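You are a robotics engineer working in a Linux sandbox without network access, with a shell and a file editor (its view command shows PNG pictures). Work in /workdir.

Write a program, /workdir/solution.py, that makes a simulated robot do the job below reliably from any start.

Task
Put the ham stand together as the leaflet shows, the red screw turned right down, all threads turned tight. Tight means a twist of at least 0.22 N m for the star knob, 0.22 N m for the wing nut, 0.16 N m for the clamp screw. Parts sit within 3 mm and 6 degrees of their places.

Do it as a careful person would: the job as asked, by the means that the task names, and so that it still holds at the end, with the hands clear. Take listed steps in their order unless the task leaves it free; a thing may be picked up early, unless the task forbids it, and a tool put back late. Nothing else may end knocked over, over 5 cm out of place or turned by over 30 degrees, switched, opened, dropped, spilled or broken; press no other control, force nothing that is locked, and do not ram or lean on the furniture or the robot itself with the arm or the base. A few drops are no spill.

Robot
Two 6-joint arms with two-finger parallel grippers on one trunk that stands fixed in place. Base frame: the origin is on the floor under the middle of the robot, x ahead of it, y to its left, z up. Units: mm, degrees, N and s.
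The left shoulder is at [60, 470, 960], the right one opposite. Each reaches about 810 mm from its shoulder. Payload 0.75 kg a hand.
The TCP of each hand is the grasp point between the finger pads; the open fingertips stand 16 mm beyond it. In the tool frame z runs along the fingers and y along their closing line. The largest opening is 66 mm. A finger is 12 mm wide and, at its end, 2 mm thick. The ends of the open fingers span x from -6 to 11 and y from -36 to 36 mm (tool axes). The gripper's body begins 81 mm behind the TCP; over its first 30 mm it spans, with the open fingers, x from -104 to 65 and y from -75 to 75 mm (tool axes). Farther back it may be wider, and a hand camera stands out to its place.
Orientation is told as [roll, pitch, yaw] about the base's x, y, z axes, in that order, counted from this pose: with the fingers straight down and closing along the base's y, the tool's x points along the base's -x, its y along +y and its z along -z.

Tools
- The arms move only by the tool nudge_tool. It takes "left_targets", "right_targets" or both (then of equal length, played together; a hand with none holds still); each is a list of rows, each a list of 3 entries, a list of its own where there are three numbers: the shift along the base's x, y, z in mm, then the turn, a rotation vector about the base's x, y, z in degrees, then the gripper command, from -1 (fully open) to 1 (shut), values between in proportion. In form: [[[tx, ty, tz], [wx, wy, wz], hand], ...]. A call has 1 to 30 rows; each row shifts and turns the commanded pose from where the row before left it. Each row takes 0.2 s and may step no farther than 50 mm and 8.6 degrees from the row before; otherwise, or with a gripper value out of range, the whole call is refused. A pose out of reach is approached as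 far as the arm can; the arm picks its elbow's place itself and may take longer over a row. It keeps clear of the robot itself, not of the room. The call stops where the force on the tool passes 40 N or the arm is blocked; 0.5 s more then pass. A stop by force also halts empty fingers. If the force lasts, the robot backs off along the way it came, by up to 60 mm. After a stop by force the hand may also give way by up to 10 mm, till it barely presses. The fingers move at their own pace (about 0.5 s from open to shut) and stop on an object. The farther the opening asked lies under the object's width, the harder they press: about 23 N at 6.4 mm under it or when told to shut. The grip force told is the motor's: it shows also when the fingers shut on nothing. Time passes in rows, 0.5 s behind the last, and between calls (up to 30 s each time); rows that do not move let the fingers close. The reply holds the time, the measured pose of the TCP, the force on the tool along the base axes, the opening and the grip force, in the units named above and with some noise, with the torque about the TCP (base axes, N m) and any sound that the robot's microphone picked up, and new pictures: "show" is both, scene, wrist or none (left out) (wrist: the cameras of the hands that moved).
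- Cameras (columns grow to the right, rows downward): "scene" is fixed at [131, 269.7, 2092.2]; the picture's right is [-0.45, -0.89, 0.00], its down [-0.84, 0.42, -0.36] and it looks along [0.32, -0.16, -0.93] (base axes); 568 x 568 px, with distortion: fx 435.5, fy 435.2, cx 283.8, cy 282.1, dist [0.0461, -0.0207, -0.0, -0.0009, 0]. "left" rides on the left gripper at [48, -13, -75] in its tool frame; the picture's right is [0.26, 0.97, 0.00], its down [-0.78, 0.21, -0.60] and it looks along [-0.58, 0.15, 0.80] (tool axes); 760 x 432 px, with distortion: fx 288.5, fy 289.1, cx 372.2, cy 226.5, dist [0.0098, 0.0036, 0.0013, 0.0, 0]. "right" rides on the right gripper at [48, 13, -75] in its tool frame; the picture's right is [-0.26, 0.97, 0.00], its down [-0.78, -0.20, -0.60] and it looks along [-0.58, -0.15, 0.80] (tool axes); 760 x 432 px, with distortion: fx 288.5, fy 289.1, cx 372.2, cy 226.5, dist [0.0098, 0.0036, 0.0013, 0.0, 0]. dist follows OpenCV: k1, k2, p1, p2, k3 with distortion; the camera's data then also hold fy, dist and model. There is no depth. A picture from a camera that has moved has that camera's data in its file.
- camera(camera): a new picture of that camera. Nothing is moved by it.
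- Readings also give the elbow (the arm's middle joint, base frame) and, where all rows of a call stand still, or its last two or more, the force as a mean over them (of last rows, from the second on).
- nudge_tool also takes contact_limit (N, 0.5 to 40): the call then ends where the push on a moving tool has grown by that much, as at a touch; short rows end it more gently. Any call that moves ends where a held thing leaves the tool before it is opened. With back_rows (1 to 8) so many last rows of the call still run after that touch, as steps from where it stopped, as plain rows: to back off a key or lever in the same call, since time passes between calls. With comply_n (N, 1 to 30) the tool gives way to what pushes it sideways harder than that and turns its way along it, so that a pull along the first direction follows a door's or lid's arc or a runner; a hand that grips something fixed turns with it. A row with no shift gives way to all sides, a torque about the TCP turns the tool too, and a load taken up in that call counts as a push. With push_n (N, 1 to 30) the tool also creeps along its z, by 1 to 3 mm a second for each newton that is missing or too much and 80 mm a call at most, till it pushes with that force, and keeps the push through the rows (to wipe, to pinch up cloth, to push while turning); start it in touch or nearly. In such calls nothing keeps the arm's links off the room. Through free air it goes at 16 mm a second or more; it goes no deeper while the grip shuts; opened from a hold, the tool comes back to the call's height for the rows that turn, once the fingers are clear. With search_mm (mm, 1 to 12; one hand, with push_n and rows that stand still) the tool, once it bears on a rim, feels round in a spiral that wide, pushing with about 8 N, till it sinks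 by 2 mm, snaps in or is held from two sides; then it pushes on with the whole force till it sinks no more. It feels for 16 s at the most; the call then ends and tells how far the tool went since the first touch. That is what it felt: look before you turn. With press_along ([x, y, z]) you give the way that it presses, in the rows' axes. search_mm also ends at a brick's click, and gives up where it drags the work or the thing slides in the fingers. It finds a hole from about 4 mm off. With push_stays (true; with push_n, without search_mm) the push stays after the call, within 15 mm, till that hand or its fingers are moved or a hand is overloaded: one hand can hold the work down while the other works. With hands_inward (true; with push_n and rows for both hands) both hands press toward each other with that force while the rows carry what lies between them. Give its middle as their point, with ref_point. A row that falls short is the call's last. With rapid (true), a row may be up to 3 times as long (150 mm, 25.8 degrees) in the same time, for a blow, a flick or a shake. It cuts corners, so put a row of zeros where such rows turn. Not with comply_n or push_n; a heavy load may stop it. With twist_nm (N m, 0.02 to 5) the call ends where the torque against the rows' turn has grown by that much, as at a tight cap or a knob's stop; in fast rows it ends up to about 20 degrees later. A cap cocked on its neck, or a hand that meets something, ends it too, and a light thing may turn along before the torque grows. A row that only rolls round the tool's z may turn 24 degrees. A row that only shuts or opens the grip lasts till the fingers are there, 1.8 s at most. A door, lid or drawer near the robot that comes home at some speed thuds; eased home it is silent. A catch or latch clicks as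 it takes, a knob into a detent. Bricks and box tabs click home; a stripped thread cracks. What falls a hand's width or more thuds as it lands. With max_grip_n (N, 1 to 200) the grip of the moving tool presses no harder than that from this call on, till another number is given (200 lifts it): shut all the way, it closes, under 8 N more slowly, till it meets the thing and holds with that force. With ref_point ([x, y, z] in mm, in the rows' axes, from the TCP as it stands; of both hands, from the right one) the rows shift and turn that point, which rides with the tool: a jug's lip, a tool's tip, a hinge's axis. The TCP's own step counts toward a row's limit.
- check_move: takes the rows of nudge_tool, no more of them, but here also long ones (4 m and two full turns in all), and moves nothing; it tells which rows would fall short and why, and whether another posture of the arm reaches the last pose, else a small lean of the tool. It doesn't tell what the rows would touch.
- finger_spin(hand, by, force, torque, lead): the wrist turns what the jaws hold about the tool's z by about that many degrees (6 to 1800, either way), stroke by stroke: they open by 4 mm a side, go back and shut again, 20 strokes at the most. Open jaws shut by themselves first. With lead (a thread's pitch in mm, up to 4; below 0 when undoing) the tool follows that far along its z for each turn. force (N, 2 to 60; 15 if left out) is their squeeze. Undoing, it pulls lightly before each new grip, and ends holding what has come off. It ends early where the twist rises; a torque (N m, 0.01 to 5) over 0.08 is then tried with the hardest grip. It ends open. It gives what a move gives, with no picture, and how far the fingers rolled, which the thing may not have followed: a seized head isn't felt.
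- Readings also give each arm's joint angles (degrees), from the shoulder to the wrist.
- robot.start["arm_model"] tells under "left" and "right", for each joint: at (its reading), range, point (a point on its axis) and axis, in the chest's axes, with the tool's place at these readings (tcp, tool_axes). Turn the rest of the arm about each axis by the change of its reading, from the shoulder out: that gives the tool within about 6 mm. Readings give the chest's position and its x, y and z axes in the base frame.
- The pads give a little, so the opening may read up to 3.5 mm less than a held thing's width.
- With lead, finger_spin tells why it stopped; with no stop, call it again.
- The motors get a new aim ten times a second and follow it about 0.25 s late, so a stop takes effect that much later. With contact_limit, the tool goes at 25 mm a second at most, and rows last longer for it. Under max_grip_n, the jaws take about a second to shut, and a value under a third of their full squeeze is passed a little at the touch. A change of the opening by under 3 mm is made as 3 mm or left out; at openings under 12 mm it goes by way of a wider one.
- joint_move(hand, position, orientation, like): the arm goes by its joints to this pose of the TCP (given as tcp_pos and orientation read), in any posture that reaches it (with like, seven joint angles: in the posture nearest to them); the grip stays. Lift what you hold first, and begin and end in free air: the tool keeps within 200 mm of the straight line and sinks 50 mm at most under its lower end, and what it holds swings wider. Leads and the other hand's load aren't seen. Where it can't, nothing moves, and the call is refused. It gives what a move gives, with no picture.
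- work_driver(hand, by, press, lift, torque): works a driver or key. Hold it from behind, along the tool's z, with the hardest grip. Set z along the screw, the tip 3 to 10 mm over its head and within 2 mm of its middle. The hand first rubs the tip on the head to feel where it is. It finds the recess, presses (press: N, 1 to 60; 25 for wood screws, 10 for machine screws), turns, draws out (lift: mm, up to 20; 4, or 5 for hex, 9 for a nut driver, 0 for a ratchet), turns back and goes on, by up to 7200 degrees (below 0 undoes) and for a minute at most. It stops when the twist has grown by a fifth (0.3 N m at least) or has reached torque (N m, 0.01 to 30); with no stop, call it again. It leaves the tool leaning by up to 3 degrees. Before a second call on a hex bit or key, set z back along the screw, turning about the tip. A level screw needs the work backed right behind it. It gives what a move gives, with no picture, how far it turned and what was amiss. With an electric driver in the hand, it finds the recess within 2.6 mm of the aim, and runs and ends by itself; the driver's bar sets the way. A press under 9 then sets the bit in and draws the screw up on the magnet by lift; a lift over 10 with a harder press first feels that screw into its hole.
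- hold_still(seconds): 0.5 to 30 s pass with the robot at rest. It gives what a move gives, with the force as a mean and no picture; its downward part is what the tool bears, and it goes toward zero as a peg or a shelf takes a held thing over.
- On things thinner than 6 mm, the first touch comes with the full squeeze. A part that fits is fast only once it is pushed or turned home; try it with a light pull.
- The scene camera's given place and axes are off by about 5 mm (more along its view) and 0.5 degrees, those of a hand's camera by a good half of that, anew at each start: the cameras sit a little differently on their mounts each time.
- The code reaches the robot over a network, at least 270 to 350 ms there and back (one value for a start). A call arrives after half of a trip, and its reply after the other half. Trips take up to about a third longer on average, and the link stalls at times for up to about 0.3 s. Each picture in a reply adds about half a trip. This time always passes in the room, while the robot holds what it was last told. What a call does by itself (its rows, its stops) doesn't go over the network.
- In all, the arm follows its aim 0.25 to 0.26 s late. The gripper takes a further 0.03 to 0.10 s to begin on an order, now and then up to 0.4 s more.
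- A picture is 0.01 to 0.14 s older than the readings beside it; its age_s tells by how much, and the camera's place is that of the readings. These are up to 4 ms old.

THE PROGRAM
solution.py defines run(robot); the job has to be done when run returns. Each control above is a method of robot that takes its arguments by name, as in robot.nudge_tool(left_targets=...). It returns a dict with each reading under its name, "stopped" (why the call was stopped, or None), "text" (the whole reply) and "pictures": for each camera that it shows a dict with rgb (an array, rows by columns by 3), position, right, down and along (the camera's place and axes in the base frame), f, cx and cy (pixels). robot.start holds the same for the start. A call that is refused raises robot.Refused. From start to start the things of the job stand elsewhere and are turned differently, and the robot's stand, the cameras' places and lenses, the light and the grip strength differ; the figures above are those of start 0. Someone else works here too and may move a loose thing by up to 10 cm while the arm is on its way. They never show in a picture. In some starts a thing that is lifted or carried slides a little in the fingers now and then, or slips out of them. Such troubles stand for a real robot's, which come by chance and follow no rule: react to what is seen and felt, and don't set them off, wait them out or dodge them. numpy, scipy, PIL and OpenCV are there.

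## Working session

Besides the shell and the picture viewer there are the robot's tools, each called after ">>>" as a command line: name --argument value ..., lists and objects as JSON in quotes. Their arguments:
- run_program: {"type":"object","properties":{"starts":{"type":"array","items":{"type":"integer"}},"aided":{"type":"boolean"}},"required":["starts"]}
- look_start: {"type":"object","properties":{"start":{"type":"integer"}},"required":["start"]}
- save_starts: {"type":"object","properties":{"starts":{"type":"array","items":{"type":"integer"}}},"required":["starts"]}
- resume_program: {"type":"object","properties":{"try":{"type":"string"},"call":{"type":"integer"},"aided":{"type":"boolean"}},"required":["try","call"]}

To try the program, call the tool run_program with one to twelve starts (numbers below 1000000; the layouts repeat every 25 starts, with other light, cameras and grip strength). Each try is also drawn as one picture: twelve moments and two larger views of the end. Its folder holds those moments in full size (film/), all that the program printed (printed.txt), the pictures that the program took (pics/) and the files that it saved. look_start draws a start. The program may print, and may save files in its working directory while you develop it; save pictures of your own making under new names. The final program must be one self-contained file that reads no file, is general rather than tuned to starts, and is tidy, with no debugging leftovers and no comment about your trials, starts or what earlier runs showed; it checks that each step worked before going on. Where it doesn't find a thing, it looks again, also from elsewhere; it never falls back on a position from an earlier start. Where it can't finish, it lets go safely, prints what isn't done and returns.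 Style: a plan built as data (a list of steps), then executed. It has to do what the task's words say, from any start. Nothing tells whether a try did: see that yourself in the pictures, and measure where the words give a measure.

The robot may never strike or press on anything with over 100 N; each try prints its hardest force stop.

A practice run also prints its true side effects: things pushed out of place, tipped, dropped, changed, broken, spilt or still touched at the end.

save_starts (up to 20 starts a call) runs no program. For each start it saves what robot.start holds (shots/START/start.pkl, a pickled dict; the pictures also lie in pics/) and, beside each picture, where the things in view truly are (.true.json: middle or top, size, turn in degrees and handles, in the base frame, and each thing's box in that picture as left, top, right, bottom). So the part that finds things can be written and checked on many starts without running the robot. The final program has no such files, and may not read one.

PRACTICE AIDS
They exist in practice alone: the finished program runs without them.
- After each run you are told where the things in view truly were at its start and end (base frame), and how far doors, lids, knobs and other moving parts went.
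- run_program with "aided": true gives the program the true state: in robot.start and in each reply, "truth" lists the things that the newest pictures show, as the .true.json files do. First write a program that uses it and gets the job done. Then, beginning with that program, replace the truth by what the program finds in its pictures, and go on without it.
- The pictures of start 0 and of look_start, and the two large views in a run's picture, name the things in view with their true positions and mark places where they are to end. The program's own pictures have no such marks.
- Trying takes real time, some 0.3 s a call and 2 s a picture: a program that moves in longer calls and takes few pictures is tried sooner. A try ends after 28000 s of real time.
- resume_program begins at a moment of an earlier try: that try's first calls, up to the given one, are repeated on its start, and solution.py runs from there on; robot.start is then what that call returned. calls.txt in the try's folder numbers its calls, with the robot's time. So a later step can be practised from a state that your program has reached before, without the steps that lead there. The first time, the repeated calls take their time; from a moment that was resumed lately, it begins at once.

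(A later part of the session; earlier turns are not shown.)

```bash
cd /workdir; cat src/65_grasps.py src/60_routes.py
```

```text
# ---------------------------------------------------------------------------------------------
# Grasps, and chains of them that bring a part from where it lies to its seat.
# ---------------------------------------------------------------------------------------------
@dataclass
class Pinch:
    """Where the pads meet a part: the point between them, their closing line, the width there and how poor a hold it is."""
    point: tuple
    line: tuple
    width: float
    penalty: float = 0.0
    off_seat: float = 0.0   # how much poorer it is for putting the part in
    gap: float = 13.0       # how much wider than the part the jaws are opened

    @property
    def opening(self):
        return min(self.width + self.gap, WIDEST)


NEVER = np.inf
PINCHES = {
    'ring': [Pinch((0, 0, 5.5), EY, 38), Pinch((0, 0, 7.7), EY, 38, 1), Pinch((0, 14, 5), EZ, 10, 3, 2)],
    'column': [Pinch((0, 0, 74), EY, 30, 0.5), Pinch((0, 0, 34), EY, 30)],
    'sleeve': [Pinch((0, 0, 15), EY, 18), Pinch((0, 0, 22), EY, 18, 0.5), Pinch((0, 3, 15), EZ, 30, 2, NEVER)],
    'yoke': [Pinch((0, 0, 7), EY, 26), Pinch((22, 0, 12), EY, 26, 0.5), Pinch((45, 0, 21), EY, 26, 4, NEVER),
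             Pinch((0, 4, 5.5), EZ, 11, 2, 2), Pinch((45, 4, 14), EZ, 28, 4, NEVER)],
    'bar': [Pinch((0, 0, 6), EY, 26), Pinch((0, 0, 8.5), EY, 26, 0.5), Pinch((20, 0, 7), EY, 26, 1.5, 1),
            Pinch((45, 0, 7), EY, 26, 5, NEVER), Pinch((0, 6, 6), EZ, 12, 2, 2)],
    'knob': [Pinch((0, 0, 21.5), EY, 29), Pinch((0, 0, 21.5), EX, 34, 1.5), Pinch((0, 0, 6), EY, 18, 2, NEVER)],
    'screw': [Pinch((0, 0, 38), EY, 25.5), Pinch((0, 0, 38), EX, 30, 1), Pinch((0, 0, 12), EY, 7.8, 3, NEVER)],
    'foot': [Pinch((0, 0, 20), EY, 24), Pinch((0, 0, 20), EX, 24), Pinch((0, 0, 5), EY, 44, 1),
             Pinch((24, 12, 4), EZ, 8, 4, NEVER)],
    'nut': [Pinch((0, 0, 6.5), EY, 16), Pinch((0, 5, 5), EZ, 10, 1, NEVER, gap=9)],
    'cradle': [Pinch((0, 0, 28), EY, 37), Pinch((0, 0, 17), EX, 12, 2, NEVER), Pinch((0, 0, 10), EY, 12, 3, NEVER),
               Pinch((36, 9, 46), (-0.47, 0, 0.88), 4.6, 3, 2)],
    'dish': [Pinch((0, 0, 13), EY, 56), Pinch((22, 0, 13), EY, 56, 1), Pinch((54, 0, 13), EX, 2, 3)],
    'pin': [Pinch((0, 0, 46), EY, 12), Pinch((0, 0, 36), EY, 12)],
}
# How a part may be put down; all others upright.
RESTS = {'column': [UP, SIDE], 'yoke': [UP, SIDE], 'knob': [UP, SIDE], 'screw': [SIDE], 'cradle': [UP, SIDE]}
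# Parts that fall upright when they are let go tipped on an edge: the ways in which that edge may lie, and how far out.
TIPPING = {'nut': ((-30, 0, 30), 8), 'yoke': ((0,), 13), 'bar': ((0,), 13), 'foot': ((0,), 22)}
BRUSH = 5.0             # so much of the jaws' opening may then brush the ground
PAD_MIDDLE, FINGERTIP = 2.5, 16.0
REGRASP = 7.0           # what it costs to put a part down and take it anew
HAPHAZARD = 60.0        # the same if it is not known how it will come to lie
SPOTS = ([(x, y, DECK) for x, y in ((-52, 20), (0, -55), (-52, 85), (52, 60), (0, 115), (52, -15), (-52, -15))]
         + [(-92, y, MAT_TOP) for y in (-60, -20, 20, 60, -170, 170)]
         + [(x, side * y, MAT_TOP) for x in (-75, -30, 30) for y in (270, 330, 390, 450) for side in (1, -1)])
SKEWS = [14 * np.array(steps) for steps in itertools.product(range(-2, 3), repeat=3) if norm(steps) <= 2]
ROUGH_SKIN = np.vstack([skin(HAND_BODY, 22.0), skin(fingers(40), 18.0)])
HOVER = 22.0            # how far over a seat's entry a part is brought first


@dataclass
class Grasp:
    pinch: Pinch
    hold: np.ndarray    # the tool in the part's frame
    penalty: float


@cache
def grasps(kind):
    """The ways to close the fingers on a part without touching it elsewhere."""
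    shape, found, body, jaws = PARTS[kind], [], Shape(HAND_BODY), cache(lambda opening: Shape(fingers(opening)))
    for pinch, side, pitch, (depth, penalty) in itertools.product(
            PINCHES[kind], (1, -1), np.arange(0, 360, 7.5), ((3.5, 1.2), (6.5, 0.3), (10, 0))):
        line = side * unit(np.array(pinch.line, float))
        if side < 0 and pinch.point[:2] == (0, 0) and line[2] == 0:
            continue
        along = turn(line * pitch) @ unit(np.cross(line, EY if abs(line[1]) < 0.9 else EX))
        axes = np.c_[np.cross(line, along), line, along]
        hold = pose(pinch.point - axes @ (PAD_MIDDLE, 0, FINGERTIP - depth), axes)
        part = apply(inverse(hold), shape.skin)
        touching = [(jaws(pinch.width + 2.5).distance(part), 0), (body.distance(part), 5)]
        coming = [(jaws(pinch.opening).distance(part + back * EZ), 1) for back in (10, 25)]
        if all(distance.min() > least for distance, least in touching + coming):
            found.append(Grasp(pinch, hold, pinch.penalty + penalty))
    return found


@cache
def twins(kind):
    """The motions that bring a part onto itself."""
    shape = PARTS[kind]
    turns = [spun(EZ, yaw) for yaw in np.arange(0, 360, 360 / (shape.symmetry or 24))]
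    return np.array(turns + [about(shape.middle, 180 * EX) @ other for other in turns if shape.flips])


@cache
def releases(kind, upright):
    """The poses in which a part can be let go, from the one in which it is to rest, and their penalties."""
    sides, edge = TIPPING[kind] if upright and kind in TIPPING else ((), 0)
    tips = [(np.eye(4), 0)] + [(pose(EZ) @ spun(EZ, side + half) @ about(-edge * EY, tilt * EX) @ spun(EZ, -side - half), penalty)
                               for side in sides for half in (0, 180) for tilt, penalty in ((26, 1), (32, 1.5), (38, 3.5))]
    return np.vstack([tip @ twins(kind) for tip, _ in tips]), np.repeat([penalty for _, penalty in tips], len(twins(kind)))


def resting(kind, rotation):
    """A part's pose when it is turned so and touches the ground with its middle over the origin."""
    shape = PARTS[kind]
    return pose(-rotation @ shape.middle * (1, 1, 0) - (shape.corners @ rotation[2]).min() * EZ, rotation)


def nearest_twin(kind, placement, like):
    """Of the poses that fill the same space, the one that is turned least from another."""
    poses = placement @ twins(kind)
    best = poses[np.sum(poses[:, :3, :3] * like[:3, :3], axis=(1, 2)).argmax()]
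    return best if PARTS[kind].symmetry else best @ spun(EZ, heading(like[:3, 0] @ best[:3, :3]))


def displacement(kind, first, second):
    """How far any point of a part moves from one pose to another."""
    return norm(apply(first, PARTS[kind].corners) - apply(nearest_twin(kind, second, first), PARTS[kind].corners), axis=1).max()


def squared(kind, placement):
    """A round part's pose, turned about its own axis so that its y lies level."""
    if PARTS[kind].symmetry or abs(placement[2, 2]) > 0.9995:
        return placement
    return placement @ spun(EZ, np.degrees(np.arctan2(placement[2, 1], placement[2, 0])))


def pick_risk(room, arm, tools, opening):
    return room.risk_along(arm, [tools, backed(tools, 15), backed(tools, 40), shifted(tools, 30 * EZ)], opening)


def seat_risk(room, arm, tools, opening, depth, free_fall):
    """For tools that hold a part where it is to rest: the risk of bringing it there, and how far above they let go."""
    falls = [fall for fall in (0, 3, 6, 10, 16, 25, 35, 50, 65) if fall <= free_fall]
    above = np.arange(depth + HOVER, falls[-1], -25)
    risk, best = room.risk_along(arm, [shifted(tools, up * EZ) for up in above], opening), np.full(len(tools), np.inf)
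    heights = np.zeros(len(tools))
    for fall in reversed(falls):
        some, there = np.isfinite(risk), shifted(tools, fall * EZ)
        risk[some] = np.maximum(risk[some], room.risk(arm, there[some], opening))
        total = risk + 0.5 * fall ** 0.5
        better = total < best
        total[better] += room.risk(arm, backed(there[better], 35), opening) / 2
        better = total < best
        best[better], heights[better] = total[better], fall
    return best, heights


def rough_risk(room, arm, tools, opening):
    """A quick guess at pick_risk for open ground."""
    risk = np.maximum(strain(arm.solve(tools)), strain(arm.solve(shifted(tools, 30 * EZ))))
    for relief, points, least, weight, fade in ((ground(), np.vstack(fingers(opening)), 0.9, 3, 1.5),
                                                (room.whole, np.vstack(HAND_BODY), 6, 15, 4),
                                                (room.things, ROUGH_SKIN, 9, 25, 4)):
        some = np.isfinite(risk)
        clearance = relief.clearance(tools[some], points)
        risk[some] += np.where(clearance > least, weight * np.exp(-abs(clearance) / fade), np.inf)
    return risk


@dataclass
class Pick:
    cost: float
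    arm: Arm
    grasp: Grasp
    tool: np.ndarray
    opening: float
    pose: np.ndarray        # the part's, as the twin that the grasp is meant for


@dataclass
class Drop:
    cost: float
    pose: np.ndarray        # where the part touches down
    fall: float             # how far above that it is let go
    rest: np.ndarray        # where it comes to rest
    is_seat: bool = False


class Planner:
    """Weighs the ways to bring one kind of part into the seat of a step."""

    def __init__(self, arms, room, step, seat):
        self.arms, self.room, self.step, self.seat = arms, room, step, seat
        self.grasps, self.twins, self.checked = grasps(step.kind), twins(step.kind), set()
        self.penalty = np.array([grasp.penalty for grasp in self.grasps])
        self.turns = np.array([spun(EZ, yaw) for yaw in range(0, 360, 15)]) if step.twist else self.twins
        self.seating = self.table(seat, lambda *how: seat_risk(*how, step.depth, step.free_fall)[0], self.turns).min(-1)
        self.seating += [grasp.pinch.off_seat for grasp in self.grasps]

    def table(self, placement, risk_of, turns, narrower=0):
        """Risks by arm, grasp and turn of a part that lies so."""
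        tools = squared(self.step.kind, placement) @ turns @ np.array([[grasp.hold] for grasp in self.grasps])
        openings = np.array([[grasp.pinch.opening] for grasp in self.grasps]) - narrower
        risks = np.full((len(self.arms), *tools.shape[:2]), np.inf)
        for (k, arm), opening in itertools.product(enumerate(self.arms), np.unique(openings)):
            some = (tools[..., 2, 2] < 0.05) & (openings == opening)
            if some.any():
                risks[k][some] = risk_of(self.room, arm, tools[some], opening)
        return risks

    @cached_property
    def spots(self):
        """Free places on flat ground, well apart."""
        radius, found = PARTS[self.step.kind].radius, []
        for spot in np.array(SPOTS, float):
            flat = np.ptp(ground().height(spot + lathe([(0.55 * radius, 0)]))) < 1
            if flat and self.are_free(shifted(self.rests, spot)).mean() > 0.3 and all(norm(spot - other) > 70 for other in found):
                found.append(spot)
        return found

    @cached_property
    def rests(self):
        kind = self.step.kind
        return np.array([resting(kind, rotation) for rotation in attitudes(kind, RESTS.get(kind, [UP]), 20)])

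    def are_free(self, poses):
        points = PARTS[self.step.kind].skin
        return (self.room.things.clearance(poses, points) > 10) & (ground().clearance(poses, points) > -1)

    @cached_property
    def placements(self):
        """Poses in which the part can rest on free, flat ground."""
        return [placement for spot in self.spots for placement in shifted(self.rests, spot)[self.are_free(shifted(self.rests, spot))]]

    def ways_via(self, placement, risk_of):
        """The risks, by arm and grasp, of putting the part down so and of taking it from there."""
        turns, penalties = releases(self.step.kind, placement[2, 2] > 0.99)
        risks = self.table(placement, risk_of, turns, BRUSH * (penalties > 0)) + penalties
        return risks.min(-1), risks[..., penalties == 0].min(-1)

    @cached_property
    def via(self):
        """The ways by all placements; they are guesses until a chain leads there."""
        return np.stack([self.ways_via(placement, rough_risk) for placement in self.placements], -1)

    def onward(self, entry):
        """What it costs to go on from each placement; entry() tells what it costs to get there."""
        while True:
            (putting, taking), held = self.via, self.seating
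            for _ in range(4):
                going = (taking + (self.penalty + held)[..., None]).reshape(-1, len(self.placements))
                lying = REGRASP + going.min(0)
                held = np.minimum(self.seating, (putting + lying).min(-1))
            chain = [np.argmin(entry() + lying)]
            for _ in range(3):
                grip = np.unravel_index(going[:, chain[-1]].argmin(), held.shape)
                if held[grip] < self.seating[grip]:
                    chain.append(np.argmin(putting[grip] + lying))
            if self.checked.issuperset(chain):
                return lying
            for k in set(chain) - self.checked:
                self.via[..., k] = self.ways_via(self.placements[k], pick_risk)
                self.checked.add(k)

    def square_pick(self, placement, risk_of, narrower, extra):
        picking = self.table(placement, risk_of, self.twins, narrower) + self.penalty[:, None] + extra
        costs = picking + np.minimum(self.seating[..., None], HAPHAZARD)
        if costs.min() > picking.min() + self.seating.min() + REGRASP and self.placements:
            lying = self.onward(lambda: (picking.min(-1)[..., None] + self.via[0]).min((0, 1)))
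            costs = np.minimum(costs, picking + (self.via[0] + lying).min(-1)[..., None])
        arm, k, twin = np.unravel_index(costs.argmin(), costs.shape)
        grasp, taken = self.grasps[k], squared(self.step.kind, placement) @ self.twins[twin]
        return Pick(costs.min(), self.arms[arm], grasp, taken @ grasp.hold, grasp.pinch.opening - narrower, taken)

    def pick(self, placement):
        """How best to take a part that lies so: squarely, else with barely open jaws, else askew for them to square it."""
        shape, best = PARTS[self.step.kind], self.square_pick(placement, pick_risk, 0, 0)

        def skew_risk(room, arm, tools, opening):
            risk, jaws = pick_risk(room, arm, tools, opening), Shape(fingers(opening))
            for k in np.nonzero(np.isfinite(risk))[0]:
                part = apply(inverse(tools[k]) @ placement, shape.skin)
                risk[k] += 0 if min(jaws.distance(part + back * EZ).min() for back in (0, 12)) > 1.5 else np.inf
            return risk

        for skew in sorted(SKEWS, key=norm):
            narrower, extra = (0, 4 + norm(skew) / 3) if skew.any() else (6, 3)
            if best.cost > self.seating.min() + REGRASP * (1 + skew.any()) + extra:
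                skewed = about(apply(placement, shape.bulk), placement[:3, :3] @ skew) @ placement
                other = self.square_pick(skewed, skew_risk, narrower, extra)
                if other.cost < best.cost:
                    best, other.pose = other, placement @ inverse(skewed) @ other.pose
        return best

    def drop(self, arm, hold, pinch, may_seat):
        """Where best to bring a part that is held so: into its seat, or to a place where it can be taken anew."""
        kind, poses = self.step.kind, self.seat @ self.turns
        risk, falls = seat_risk(self.room, arm, poses @ hold, pinch.opening, self.step.depth, self.step.free_fall)
        k = risk.argmin()
        best = Drop(risk[k] + pinch.off_seat if may_seat else np.inf, poses[k], falls[k], poses[k], True)
        if best.cost > self.seating.min() + REGRASP and self.placements:
            ways = [releases(kind, placement[2, 2] > 0.99) for placement in self.placements]
            poses = np.vstack([squared(kind, placement) @ turns for placement, (turns, _) in zip(self.placements, ways)])
            places = np.repeat(np.arange(len(ways)), [len(turns) for turns, _ in ways])
            risk, falls = np.concatenate([penalties for _, penalties in ways]).astype(float), np.zeros(len(poses))
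            for some, opening, free_fall in ((risk == 0, pinch.opening, 6), (risk > 0, pinch.opening - BRUSH, 0)):
                more, falls[some] = seat_risk(self.room, arm, poses[some] @ hold, opening, 0, free_fall)
                risk[some] += more
            risk += self.onward(lambda: np.array([risk[places == k].min() for k in range(len(ways))]))[places]
            k = risk.argmin()
            best = min(best, Drop(risk[k], poses[k], falls[k], self.placements[places[k]]), key=lambda drop: drop.cost)
        return best if best.cost < HAPHAZARD else min(best, self.dump(arm, hold, pinch), key=lambda drop: drop.cost)

    def dump(self, arm, hold, pinch):
        """A way to put the part down as it comes, as near to its seat and as little tipped as may be."""
        kind = self.step.kind
        rotations = [aim(*how) @ hold[:3, :3].T for how in itertools.product(range(0, 360, 30), range(-60, 61, 15), (0, 45, 90, -45))]
        poses = np.array([shifted(resting(kind, rotation), spot) for spot in self.spots or SPOTS for rotation in rotations])
        risk, falls = seat_risk(self.room, arm, poses @ hold, pinch.opening, 0, 16)
        tipped = np.min([angle(poses[:, 2, :3], (twin @ np.r_[up, 0])[:3]) for up in RESTS.get(kind, [UP]) for twin in self.twins], axis=0)
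        risk += HAPHAZARD + tipped / 8 + norm((poses - self.seat)[:, :3, 3], axis=1) / 60 + 30 * ~self.are_free(poses)
        k = risk.argmin()
        return Drop(risk[k], poses[k], falls[k], poses[k])


# ---------------------------------------------------------------------------------------------
# Ways through the room, and places to look from.
# ---------------------------------------------------------------------------------------------
def between(start, stop):
    count = int(max(norm((forward(stop) - forward(start))[:3, 3]) / 8, norm(stop - start) / 3)) + 2
    return np.linspace(start, stop, count)


def route(arm, relief, goal, points):
    """Postures that lead from the arm's to the goal, with room for the hand and these points (tool frame)."""
    ends = np.array([arm.joints, goal])
    end_room, tools = relief.room_for(arm, ends, points), arm.place(ends)

    def lifted(tool, lift, back=0.0):
        inward = unit((arm.base[:3, 3] - tool[:3, 3]) * (1, 1, 0))
        return np.clip(arm.solve(shifted(tool, lift * EZ + back * inward)), JOINT_LOW, JOINT_HIGH)

    def ways_out(tool):
        upward = [(30, 0), (70, 0), (120, 0), (120, 50), (180, 0), (180, 80), (250, 40), (250, 130)]
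        rearward = [(40, 0), (40, 50), (90, 20), (70, 110)]
        return [lifted(tool, *step) for step in upward] + [lifted(backed(tool, back), lift) for back, lift in rearward]

    @cache
    def passable(start, stop, care):
        path = between(stops[start], stops[stop])
        away = norm(arm.place(path)[:, None, :3, 3] - tools[:, :3, 3], axis=-1)
        wanted = np.minimum((np.minimum(end_room - 1.2, 0.6 * care * end_room) + 0.1 * care * away).min(1), 14 * care)
        return start == stop or np.all(relief.room_for(arm, path, points) >= wanted)

    middle = arm.place(ends.mean(0))
    detours = [lifted(middle, max(height - middle[2, 3], 0), back) for height, back in ((180, 0), (270, 30), (320, 120), (320, 220))]
    exits, entries = ([end, *ways_out(tool)] for end, tool in zip(ends, tools))
    stops, count = np.array(exits + entries + detours), len(exits)
    options = [[0, a, *via, b, count] for a in range(count) for b in range(count, 2 * count)
               for via in [[]] + [[k] for k in range(2 * count, len(stops))]]
    options.sort(key=lambda option: norm(np.diff(stops[option], axis=0) * (2, 2, 2, 1, 1, 1), axis=1).sum())
    for care, option in itertools.product((1.0, 0.6, 0.3), options):
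        legs = [(a, b) for a, b in zip(option, option[1:]) if a != b]
        if all(passable(*leg, care) for leg in [legs[0], legs[-1], *legs[1:-1]]):
            return [stops[stop] for _, stop in legs]
    raise NoWay(f'the {arm.side} arm finds no free way')


def lookouts(arm, relief, target, distances, points):
    """Postures in which the hand's camera has a clear sight of a point: joint angles, camera poses and room."""
    bearing, tilt, distance, row = np.array(list(itertools.product(
        np.arange(-180, 180, 15), (-15, 0, 15, 30, 45, 60), distances, (-0.5, -0.25, 0.0)))).T
    rotation, mount = aim(bearing, tilt), arm.mount
    sight = rotation @ mount[:3, :3] @ unit(np.c_[0 * row, row, 1 + 0 * row])[..., None]
    tools = np.tile(np.eye(4), (len(row), 1, 1))
    tools[:, :3, :3], tools[:, :3, 3] = rotation, target - sight[..., 0] * distance[:, None] - rotation @ mount[:3, 3]
    joints = arm.solve(tools)
    joints = joints[(leeway(joints) > 2) & (sight[:, 2, 0] < -0.25)]
    eyes = (arm.place(joints) @ mount)[:, :3, 3]
    line = eyes[:, None] + (target - eyes)[:, None] * np.linspace(0, 0.8, 30)[:, None]
    joints = joints[(line[..., 2] > relief.height(line)).all(1)]
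    room = relief.room_for(arm, joints, points)
    return joints[room > 11], arm.place(joints[room > 11]) @ mount, room[room > 11]
```

```bash
cd /workdir; cat src/80_job.py
```

```text
# ---------------------------------------------------------------------------------------------
# A part in the hand.
# ---------------------------------------------------------------------------------------------
PADS = np.array([(PAD_MIDDLE, side * 12, FINGERTIP - 7) for side in (-1, 1)])
LEVEL = np.diag([1, 1, 0.12])       # weights under which the height hardly counts
SPIRAL = np.array([0.17 * a * np.array([np.cos(a), np.sin(a), 0]) for a in 3.3 * np.sqrt(np.arange(1, 49))])
CIRCLE = np.array([3 * np.array([np.cos(a), np.sin(a), 0]) for a in np.radians(range(0, 721, 60))])


@dataclass
class Held:
    part: Part
    arm: Arm
    pinch: Pinch
    hold: np.ndarray        # the tool in the part's frame
    misses: int = 0         # how often it has failed to go into its seat

    @property
    def pose(self):
        return self.arm.tool @ inverse(self.hold)

    @property
    def load(self):
        return apply(inverse(self.hold), self.part.shape.skin)

    @property
    def has_width(self):
        """Whether the fingers stand as far apart as the pinch should leave them."""
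        return max(self.pinch.width - 6.5, 0.7) < self.arm.opening < self.pinch.width + 5.5

    @property
    def can_be_seated(self):
        lines = twins(self.part.kind)[:, :3, :3] @ unit(np.array(self.pinch.line, float))
        square = abs(lines @ self.hold[:3, 1]).max() > np.cos(np.radians(20 if self.part.shape.symmetry == 6 else 10))
        return square and self.has_width and self.misses < 3

    def check(self, others=()):
        """Fits the part between the fingers, where it may have slid; returns the view."""
        arm, part = self.arm, self.part
        view, tool, part.pose = arm.look(self.pinch.width), arm.tool, self.pose

        def fitted(holds, spread, reaches):
            fits = [refine({part.kind: part.shape}, tool @ inverse(hold), [view], spread, reaches, axes=tool[:3, :3]) for hold in holds]
            judge(part.kind, fits, [view], (), part.centre)
            return max(fits, key=lambda fit: fit.score + 0.02 * (fit is fits[0]))

        fit = fitted((self.hold, *others), (0.7, 0.3, 0.7, 0.7, 1.5, 0.7), (2, 1.2, 0.8))
        if fit.score < SURE_FIT or displacement(part.kind, fit.pose, part.pose) > 1.5:
            pivots = [about(self.pinch.point, degrees * self.hold[:3, 1]) @ self.hold for degrees in (0, -12, 12, -30, 30, -55, 55)]
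            slid = fitted(pivots, (5, 0.6, 5, 2, 15, 2), (8, 5, 3, 2, 1.2, 0.8))
            fit = slid if slid.score > max(fit.score + 0.07, GOOD_FIT) else fit
        if arm.opening < 0.7 and (self.pinch.width > 4 or fit.score < GOOD_FIT):
            raise Lost('the part has slipped out of the fingers')
        if fit.score > GOOD_FIT:
            part.pose, self.hold = fit.pose, inverse(fit.pose) @ tool
        return view

    def enter(self, step, seat):
        """Feels the part onto its post or into its hole; tells whether it went in."""
        arm, shape, entry = self.arm, self.part.shape, shifted(seat, step.depth * EZ)
        underside = shape.high[2] * (seat[2, 2] < 0)
        noses = apply(inverse(self.hold), [(x, 0, underside) for x in {-step.spread, step.spread}])
        over, goals = shifted(entry, 3.5 * EZ) @ self.hold, apply(entry @ self.hold, noses)
        needed = min(3.5, 0.6 * (step.lead_in or step.depth))

        def sunk():
            return np.min(goals[:, 2] - apply(arm.tool, noses)[:, 2])

        def rub(offsets):
            arm.follow([pressed + arm.fix(touch, noses, goals + offset, LEVEL) - touch for offset in offsets], free=False)

        arm.slide(over, 6)
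        if arm.trim(over, noses, LEVEL, 0.45) > 5 or sunk() < -12:
            return False
        pressed = arm.solve(shifted(arm.tool, -(7 - sunk()) * EZ))
        arm.follow(np.linspace(arm.joints, pressed, 7)[1:], free=False)
        touch = arm.joints
        for offsets in np.split(np.vstack([np.zeros((4, 3)), SPIRAL]), 13):
            if sunk() < needed:
                rub(offsets)
        if step.shallow:
            pressed = arm.solve(shifted(arm.place(pressed), -3 * EZ))
            rub([*CIRCLE, np.zeros(3)])
        return sunk() >= needed

    def lower(self, drop):
        """Takes the part that has just gone in down to where it is let go; tells whether it got there."""
        goal = drop.pose[2, 3] + drop.fall
        self.arm.slide(shifted(self.arm.tool, (goal - 3 * (drop.fall == 0) - self.pose[2, 3]) * EZ), 7, free=False)
        self.check()
        return self.pose[2, 3] < goal + 5

    def start_thread(self, room):
        """Gives a threaded part its first turn, in the hold that it came in."""
        arm, opening = self.arm, self.pinch.opening
        tools = np.array([about(self.pose[:3, 3], -degrees * EZ) @ arm.tool for degrees in range(0, 121, 6)])
        free = np.cumprod(room.risk(arm, tools, opening) + room.risk(arm, backed(tools, 35), opening) < 16)
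        if free.sum() > 1:
            arm.follow(arm.solve(shifted(tools[free > 0], -2.5 * EZ)), free=False)

    def touch_down(self, drop):
        tool = shifted(drop.pose, drop.fall * EZ) @ self.hold
        self.arm.slide(shifted(tool, 5 * EZ), 8)
        self.arm.slide(shifted(tool, -3.5 * EZ * (drop.fall == 0)), 3, free=False)


# ---------------------------------------------------------------------------------------------
# Turning a threaded part tight.
# ---------------------------------------------------------------------------------------------
PITCH = 1.25
TURNING = {'nut': (13.5, 46), 'knob': (21.5, 45), 'screw': (38, 41)}    # the height of the grip and the jaws' opening
TWIST_MARGIN = 0.1


def longest_run(free):
    """The last index and the length of the longest stretch of true values in a ring."""
    best, length = (0, 0), 0
    for k, value in enumerate(np.tile(free, 2)):
        length = min(length + 1, len(free)) if value else 0
        best = max(best, (length, -k))
    return -best[1], best[0]


class Thread:
    """A leaning hand swings round the thread's axis, between two bearings: clockwise shut, and back open."""

    def __init__(self, bench, part, step, seat):
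        self.bench, self.part, self.step, self.seat = bench, part, step, seat
        self.grip_height, self.opening = TURNING[part.kind]
        self.height, self.yaw = part.pose[2, 3] - seat[2, 3], heading(part.pose[:3, 0])
        _, self.arm, self.hold, self.first, self.span = max(self.options(), key=lambda option: option[0])
        if self.span < 30:
            raise Trouble('there is no room to turn it')

    def options(self):
        """Ways to turn it: their worth, the arm, the hold, the first bearing and the length of a stroke."""
        room, bearings = self.bench.room(self.part), np.arange(0, 360, 5)
        for arm, tilt in itertools.product(self.bench.arms, range(-60, 61, 6)):
            hold = pose(self.grip_height * EZ, aim(0, tilt)) @ pose((-PAD_MIDDLE, 0, 8.5 - FINGERTIP))
            low, high = (np.array([self.placed(up, bearing) @ hold for bearing in bearings]) for up in (0, self.height))
            risk, wrist = room.risk_along(arm, [low, high, backed(high, 25)], self.opening), arm.solve(low)[:, 3:]
            risk[abs(wrist - np.roll(wrist, 1, 0)).max(1) > 15] = np.inf
            for limit in (3, 5, 8):
                last, length = longest_run(risk < limit)
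                span, spare = 5 * min(length - 1, 36), 5 * max(length - 37, 0) / 2
                yield min(span, 100 + span / 5) - 5 * limit - abs(tilt) / 6, arm, hold, 5 * last - spare, span

    def placed(self, height, bearing):
        return pose(self.seat[:3, 3] + height * EZ, turn(bearing * EZ))

    def tool(self, bearing, sink=0.0):
        return self.placed(self.height - sink, bearing) @ self.hold

    def swing(self, start, stop, sink=0.0, **options):
        count = int(abs(stop - start) / 7.5) + 2
        tools = [self.tool(*how) for how in np.linspace((start, 0), (stop, sink), count)[1:]]
        self.arm.follow(self.arm.solve(np.array(tools)), wait=True, **options)

    def best_start(self):
        """The earliest bearing at which the jaws get a square hold."""
        starts = self.first - np.arange(0, self.span - 20)
        across = abs(wrap(starts - self.yaw, 180))
        fitting = starts[(across < 25) | (across > 78)] if self.part.kind == 'nut' else starts
        return fitting[0] if len(fitting) else self.first

    def watch(self):
        """Fits how far the part has turned and sunk."""
        part, view = self.part, self.arm.look()
        part.pose, blockers = self.placed(self.height, self.yaw), self.bench.blockers(part.centre, part)
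        fits = [refine({part.kind: part.shape}, part.pose @ spun(EZ, yaw), [view], (0.4, 0.4, 2, 0.3, 0.3, 15), (4, 2, 1.2, 0.8), blockers)
                for yaw in np.arange(0, 360 / part.shape.symmetry, 30)]
        judge(part.kind, fits, [view], blockers)
        fit = max(fits, key=lambda fit: fit.score + 0.02 * (fit is fits[0]))
        if presence(part.kind, fit.pose, view, blockers) < 0.25:
            raise Trouble('it is not to be seen on its thread')
        if fit.score > GOOD_FIT:
            self.height, self.yaw = max(fit.pose[2, 3] - self.seat[2, 3], 0), heading(fit.pose[:3, 0])

    def stroke(self, start):
        """Grips and turns; tells the bearing that it ends at, and whether the twist stopped it."""
        arm, end, stopped = self.arm, self.first - self.span, False
        arm.trim(self.tool(start), PADS, LEVEL, 1.0)
        arm.width = 0
        try:
            self.swing(start, end, min(self.height, PITCH * (start - end) / 360), free=False, twist_nm=self.step.twist + TWIST_MARGIN)
        except Stopped as stop:
            stopped = not stop.is_slip
        end = start + wrap(heading((arm.tool @ inverse(self.hold))[:3, 0]) - start + 90) - 90
        self.yaw, self.height = self.yaw + end - start, max(self.height - PITCH * (start - end) / 360, 0)
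        self.part.pose, arm.width = self.placed(self.height, self.yaw), self.opening
        return end, stopped

    def tighten(self):
        """Strokes until the part is down and its twist has stopped the hand twice running."""
        arm, bearing, stops, turned, top = self.arm, self.best_start(), 0, 0, self.height
        self.bench.go(arm, arm.solve(backed(self.tool(bearing), 25)), self.bench.room(), opening=self.opening)
        try:
            arm.slide(self.tool(bearing), 8)
            for count in itertools.count():
                if self.part.kind == 'nut' or count % 5 == 0 or stops:
                    self.watch()
                if stops >= 2 and self.height < 2.5:
                    return
                if stops >= 6 or count > 150:
                    raise Trouble('it does not turn down')
                if top - self.height < PITCH * turned / 360 / 2 - 2.5:
                    self.part.seated = False
                    raise Trouble('its thread does not take')
                start = self.best_start()
                if abs(start - bearing) > 4:
                    self.swing(bearing, start)
                end, stopped = self.stroke(start)
                stops, turned, bearing = (stops + 1) * stopped, turned + start - end, self.best_start()
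                self.swing(end, bearing)
        finally:
            arm.slide(backed(arm.tool, 25), 8)


# ---------------------------------------------------------------------------------------------
# Carrying out a step.
# ---------------------------------------------------------------------------------------------
class Job(Bench):
    held = None

    def do(self, step):
        """Works until the step is seen to be done, going on from whatever state a mishap leaves."""
        self.shunned, self.looked_after, views, knocks = [], [], [], 0
        for _ in range(20):
            try:
                views = views or self.study_seat(step)
                if step.part not in self.parts:
                    step.part = self.next_part(step)
                if not step.part.seated:
                    planner = Planner(self.arms, self.room(step.part), step, self.seat(step))
                    self.held = self.held or self.take(step.part, planner)
                    self.deliver(planner, views)
                if step.part.seated and self.confirm(step):
                    if step.twist:
                        Thread(self, step.part, step, self.seat(step)).tighten()
                    return
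            except Trouble as trouble:
                print(f'{step.name}: {trouble}')
                knocks += isinstance(trouble, Stopped) and not trouble.is_slip
                if knocks > 2:
                    raise GiveUp('the arm keeps running into something') from trouble
                if isinstance(trouble, Lost):
                    self.give_up_on(step)
        raise GiveUp('too many tries')

    def give_up_on(self, step):
        """Deals with a part that has gone astray: it may have dropped into its seat, or lie anywhere near."""
        part, dropped, self.held = step.part, self.held, None
        if dropped and norm((part.centre - apply(self.seat(step), part.shape.middle))[:2]) < 12:
            part.seated, part.pose = True, shifted(self.seat(step), (step.depth - step.lead_in) * bool(step.twist) * EZ)
        else:
            self.forget(part)

    def host(self, step):
        return next((other for other in PLAN if other.kind == step.host), None)

    def seat(self, step):
        host = self.host(step)
        return nearest_twin(host.kind, host.part.pose, host.seat) @ inverse(host.seat) @ step.seat if host else self.board @ step.seat

    def study_seat(self, step):
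        """Two close views of the post or hole that a part goes to."""
        views = self.looks_at(apply(self.seat(step), step.depth * EZ), (110, 140, 180), 2)
        self.fit_seat(step, views)
        return views

    def fit_seat(self, step, views):
        def refitted(model, placement, spread, blockers):
            fit = refine(model, placement, views, spread, (3, 2, 1.2, 1.2), blockers)
            return fit.pose if fit.share > 0.4 and norm(apply(fit.pose @ inverse(placement), place) - place) < 3.5 else placement

        place, host = step.seat[:3, 3], self.host(step)
        self.board = refitted(STAND, np.eye(4), (1.5, 1.5, 0.3, 0.05, 0.05, 0.4), self.blockers(place))
        if host:
            host.part.pose = refitted({host.kind: host.part.shape}, self.board @ host.seat, (1, 1, 0.3, 0.2, 0.2, 1),
                                      self.blockers(place, host.part))

    def next_part(self, step):
        """The loose part of the step's kind that is easiest to build in."""
        if self.missing(step.kind):
            self.search(step.kind)
        loose = [part for part in self.parts if part.kind == step.kind and not part.seated]
        if len(loose) > 1:
            loose.sort(key=lambda part: Planner(self.arms, self.room(part), step, self.seat(step)).pick(part.pose).cost)
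        if not loose:
            raise GiveUp('the part is nowhere to be seen')
        return loose[0]

    def approach(self, part, planner):
        """Brings an open hand before a part and looks until the pick is sure."""
        views = []
        for _ in range(6):
            pick, planned = planner.pick(part.pose), part.pose
            if pick.cost == np.inf:
                self.locate(part, self.looks_at(part.centre, (120, 160, 210), 3))
                raise Trouble('there is no way to take hold of the part')
            arm, before = pick.arm, backed(pick.tool, 40)
            views = [view for view in views if view.arm is arm]
            if not views:
                views = self.looks_at(part.centre, (120, 160, 210), 1, arm, [(before @ arm.mount)[:3, 3]])
                self.locate(part, views)
            if displacement(part.kind, planned, part.pose) < 7:
                with self.shunning(pick.tool):
                    self.go(arm, arm.solve(before), self.room(), opening=pick.opening)
                views.append(arm.look())
                self.locate(part, views)
                self.catch_up(part, views)
                motion = part.pose @ inverse(planned)
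                pick.tool, pick.pose = motion @ pick.tool, motion @ pick.pose
                if displacement(part.kind, planned, part.pose) < 7 and pick_risk(planner.room, arm, pick.tool[None], pick.opening) < np.inf:
                    return pick
                self.shunned.append(pick.tool)
        raise Trouble('the views of the part do not agree')

    @contextmanager
    def shunning(self, tool):
        """Keeps later plans away from a tool pose if there is trouble with it now."""
        try:
            yield
        except Trouble:
            self.shunned.append(tool)
            raise

    def take(self, part, planner):
        pick = self.approach(part, planner)
        arm, pinch = pick.arm, pick.grasp.pinch
        with self.shunning(pick.tool):
            try:
                for back, pace in ((14, 12), (-0.5, 5)):
                    arm.slide(backed(pick.tool, back), pace)
                    miss = arm.trim(backed(pick.tool, back), PADS, pick.tool[:3, :3] * (1, 1, 0.35 if back < 0 else 0.1), 0.6)
                if miss > 3:
                    raise Trouble('the hand is held up')
                arm.grip(0)
                as_it_lay, line = inverse(pick.pose) @ arm.tool, unit(np.array(pinch.line, float))
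                squared_up = about(pinch.point, swing(as_it_lay[:3, 1], line * np.sign(line @ as_it_lay[:3, 1]))) @ as_it_lay
                holds = [shifted(hold, hold[:3, 1] * (hold[:3, 1] @ (pinch.point - hold[:3, 3]))) for hold in (squared_up, as_it_lay)]
                held = Held(part, arm, pinch, holds[0])
                if not held.has_width:
                    raise Trouble('the fingers have missed their hold')
            except Trouble:
                self.withdraw(arm, pick.opening)
                raise
        self.held = held
        in_seat = norm((part.centre - planner.seat[:3, 3])[:2]) < 6
        arm.slide(shifted(arm.tool, max(30, in_seat * (planner.step.entry + 15 - part.pose[2, 3])) * EZ), 8)
        held.check(holds[1:])
        return held

    def withdraw(self, arm, opening):
        arm.relax()
        arm.grip(opening)
        arm.anchor()
        arm.slide(backed(arm.tool, 35), 8)

    def let_go(self, placement, seated=False):
        held, self.held = self.held, None
        held.part.pose, held.part.seated = placement, seated
        self.withdraw(held.arm, held.pinch.opening)

    def deliver(self, planner, views):
        """Takes the held part to its seat, or to a place for a new hold."""
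        held, step, arm = self.held, planner.step, self.held.arm
        if not held.has_width:
            held.check()
        for _ in range(8):
            drop, planned = planner.drop(arm, held.hold, held.pinch, held.can_be_seated), held.hold
            if drop.cost == np.inf:
                raise GiveUp('there is no place to bring the part to')
            hover = shifted(drop.pose, (step.depth * drop.is_seat + HOVER) * EZ) @ held.hold
            with self.shunning(hover):
                self.go(arm, arm.solve(hover), planner.room, held.load)
            view = held.check()
            if displacement(step.kind, inverse(planned), inverse(held.hold)) > 4:
                continue
            if not drop.is_seat:
                self.shunned.append(drop.pose @ held.hold)
                held.touch_down(drop)
                return self.let_go(drop.rest)
            self.fit_seat(step, views + [view])
            drop.pose = self.seat(step) @ inverse(planner.seat) @ drop.pose
            if self.insert(step, drop, planner.room):
                return self.let_go(held.pose if step.twist else self.seat(step), seated=True)
            held.misses += 1
            arm.relax()
            arm.slide(shifted(arm.tool, max(hover[2, 3] - arm.tool[2, 3], 20) * EZ), 8)
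            held.check()
        raise Trouble('the part keeps shifting in the fingers')

    def insert(self, step, drop, room):
        """Puts the held part onto its post or into its hole; tells whether it may be let go."""
        held = self.held
        try:
            if not held.enter(step, drop.pose):
                return False
            if not step.twist:
                return held.lower(drop)
            held.check()
            if held.pose[2, 3] > drop.pose[2, 3] + step.depth - 0.4 * step.lead_in:
                return False
            held.start_thread(room)
            return True
        except Stopped:
            held.check()
            return False

    def confirm(self, step):
        """Tells whether the step's part is seen in its seat, or on its thread; if not, it counts as loose again."""
        part, seat = step.part, self.seat(step)
        views, blockers = [], self.blockers(part.centre, part)
        for enough in (GOOD_FIT + 0.1, GOOD_FIT - 0.2):
            views += self.looks_at(part.centre, (120, 150, 190), 2, unlike=[view.pose[:3, 3] for view in views])
            spread, yaws = ((1, 1, 3, 2, 2, 20), range(0, 360 // part.shape.symmetry, 30)) if step.twist else ((1.5, 1.5, 2, 3, 3, 2), [0])
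            fits = [refine({part.kind: part.shape}, part.pose @ spun(EZ, yaw), views, spread, (5, 3, 2, 1.2, 1.2), blockers) for yaw in yaws]
            fit = judge(part.kind, fits, views, blockers)[0]
            if fit.score > enough and step.accepts(inverse(seat) @ fit.pose):
                part.pose = pose(seat[:3, 3] * (1, 1, 0) + fit.pose[2, 3] * EZ, turn(heading(fit.pose[:3, 0]) * EZ)) if step.twist else seat
                return True
        part.seated = False
        self.locate(part, views)
        return False

    def stand_down(self):
        """Puts down what is still held and takes the hands away."""
        with suppress(Trouble):
            if self.held:
                held, room = self.held, self.room(self.held.part)
                step = next(step for step in PLAN if step.part is held.part)
                drop = Planner(self.arms, room, step, self.seat(step)).drop(held.arm, held.hold, held.pinch, False)
                self.go(held.arm, held.arm.solve(shifted(drop.pose, HOVER * EZ) @ held.hold), room, held.load)
                held.touch_down(drop)
                self.let_go(drop.rest)
        if self.held:
            self.let_go(self.held.pose)
        self.park()
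```

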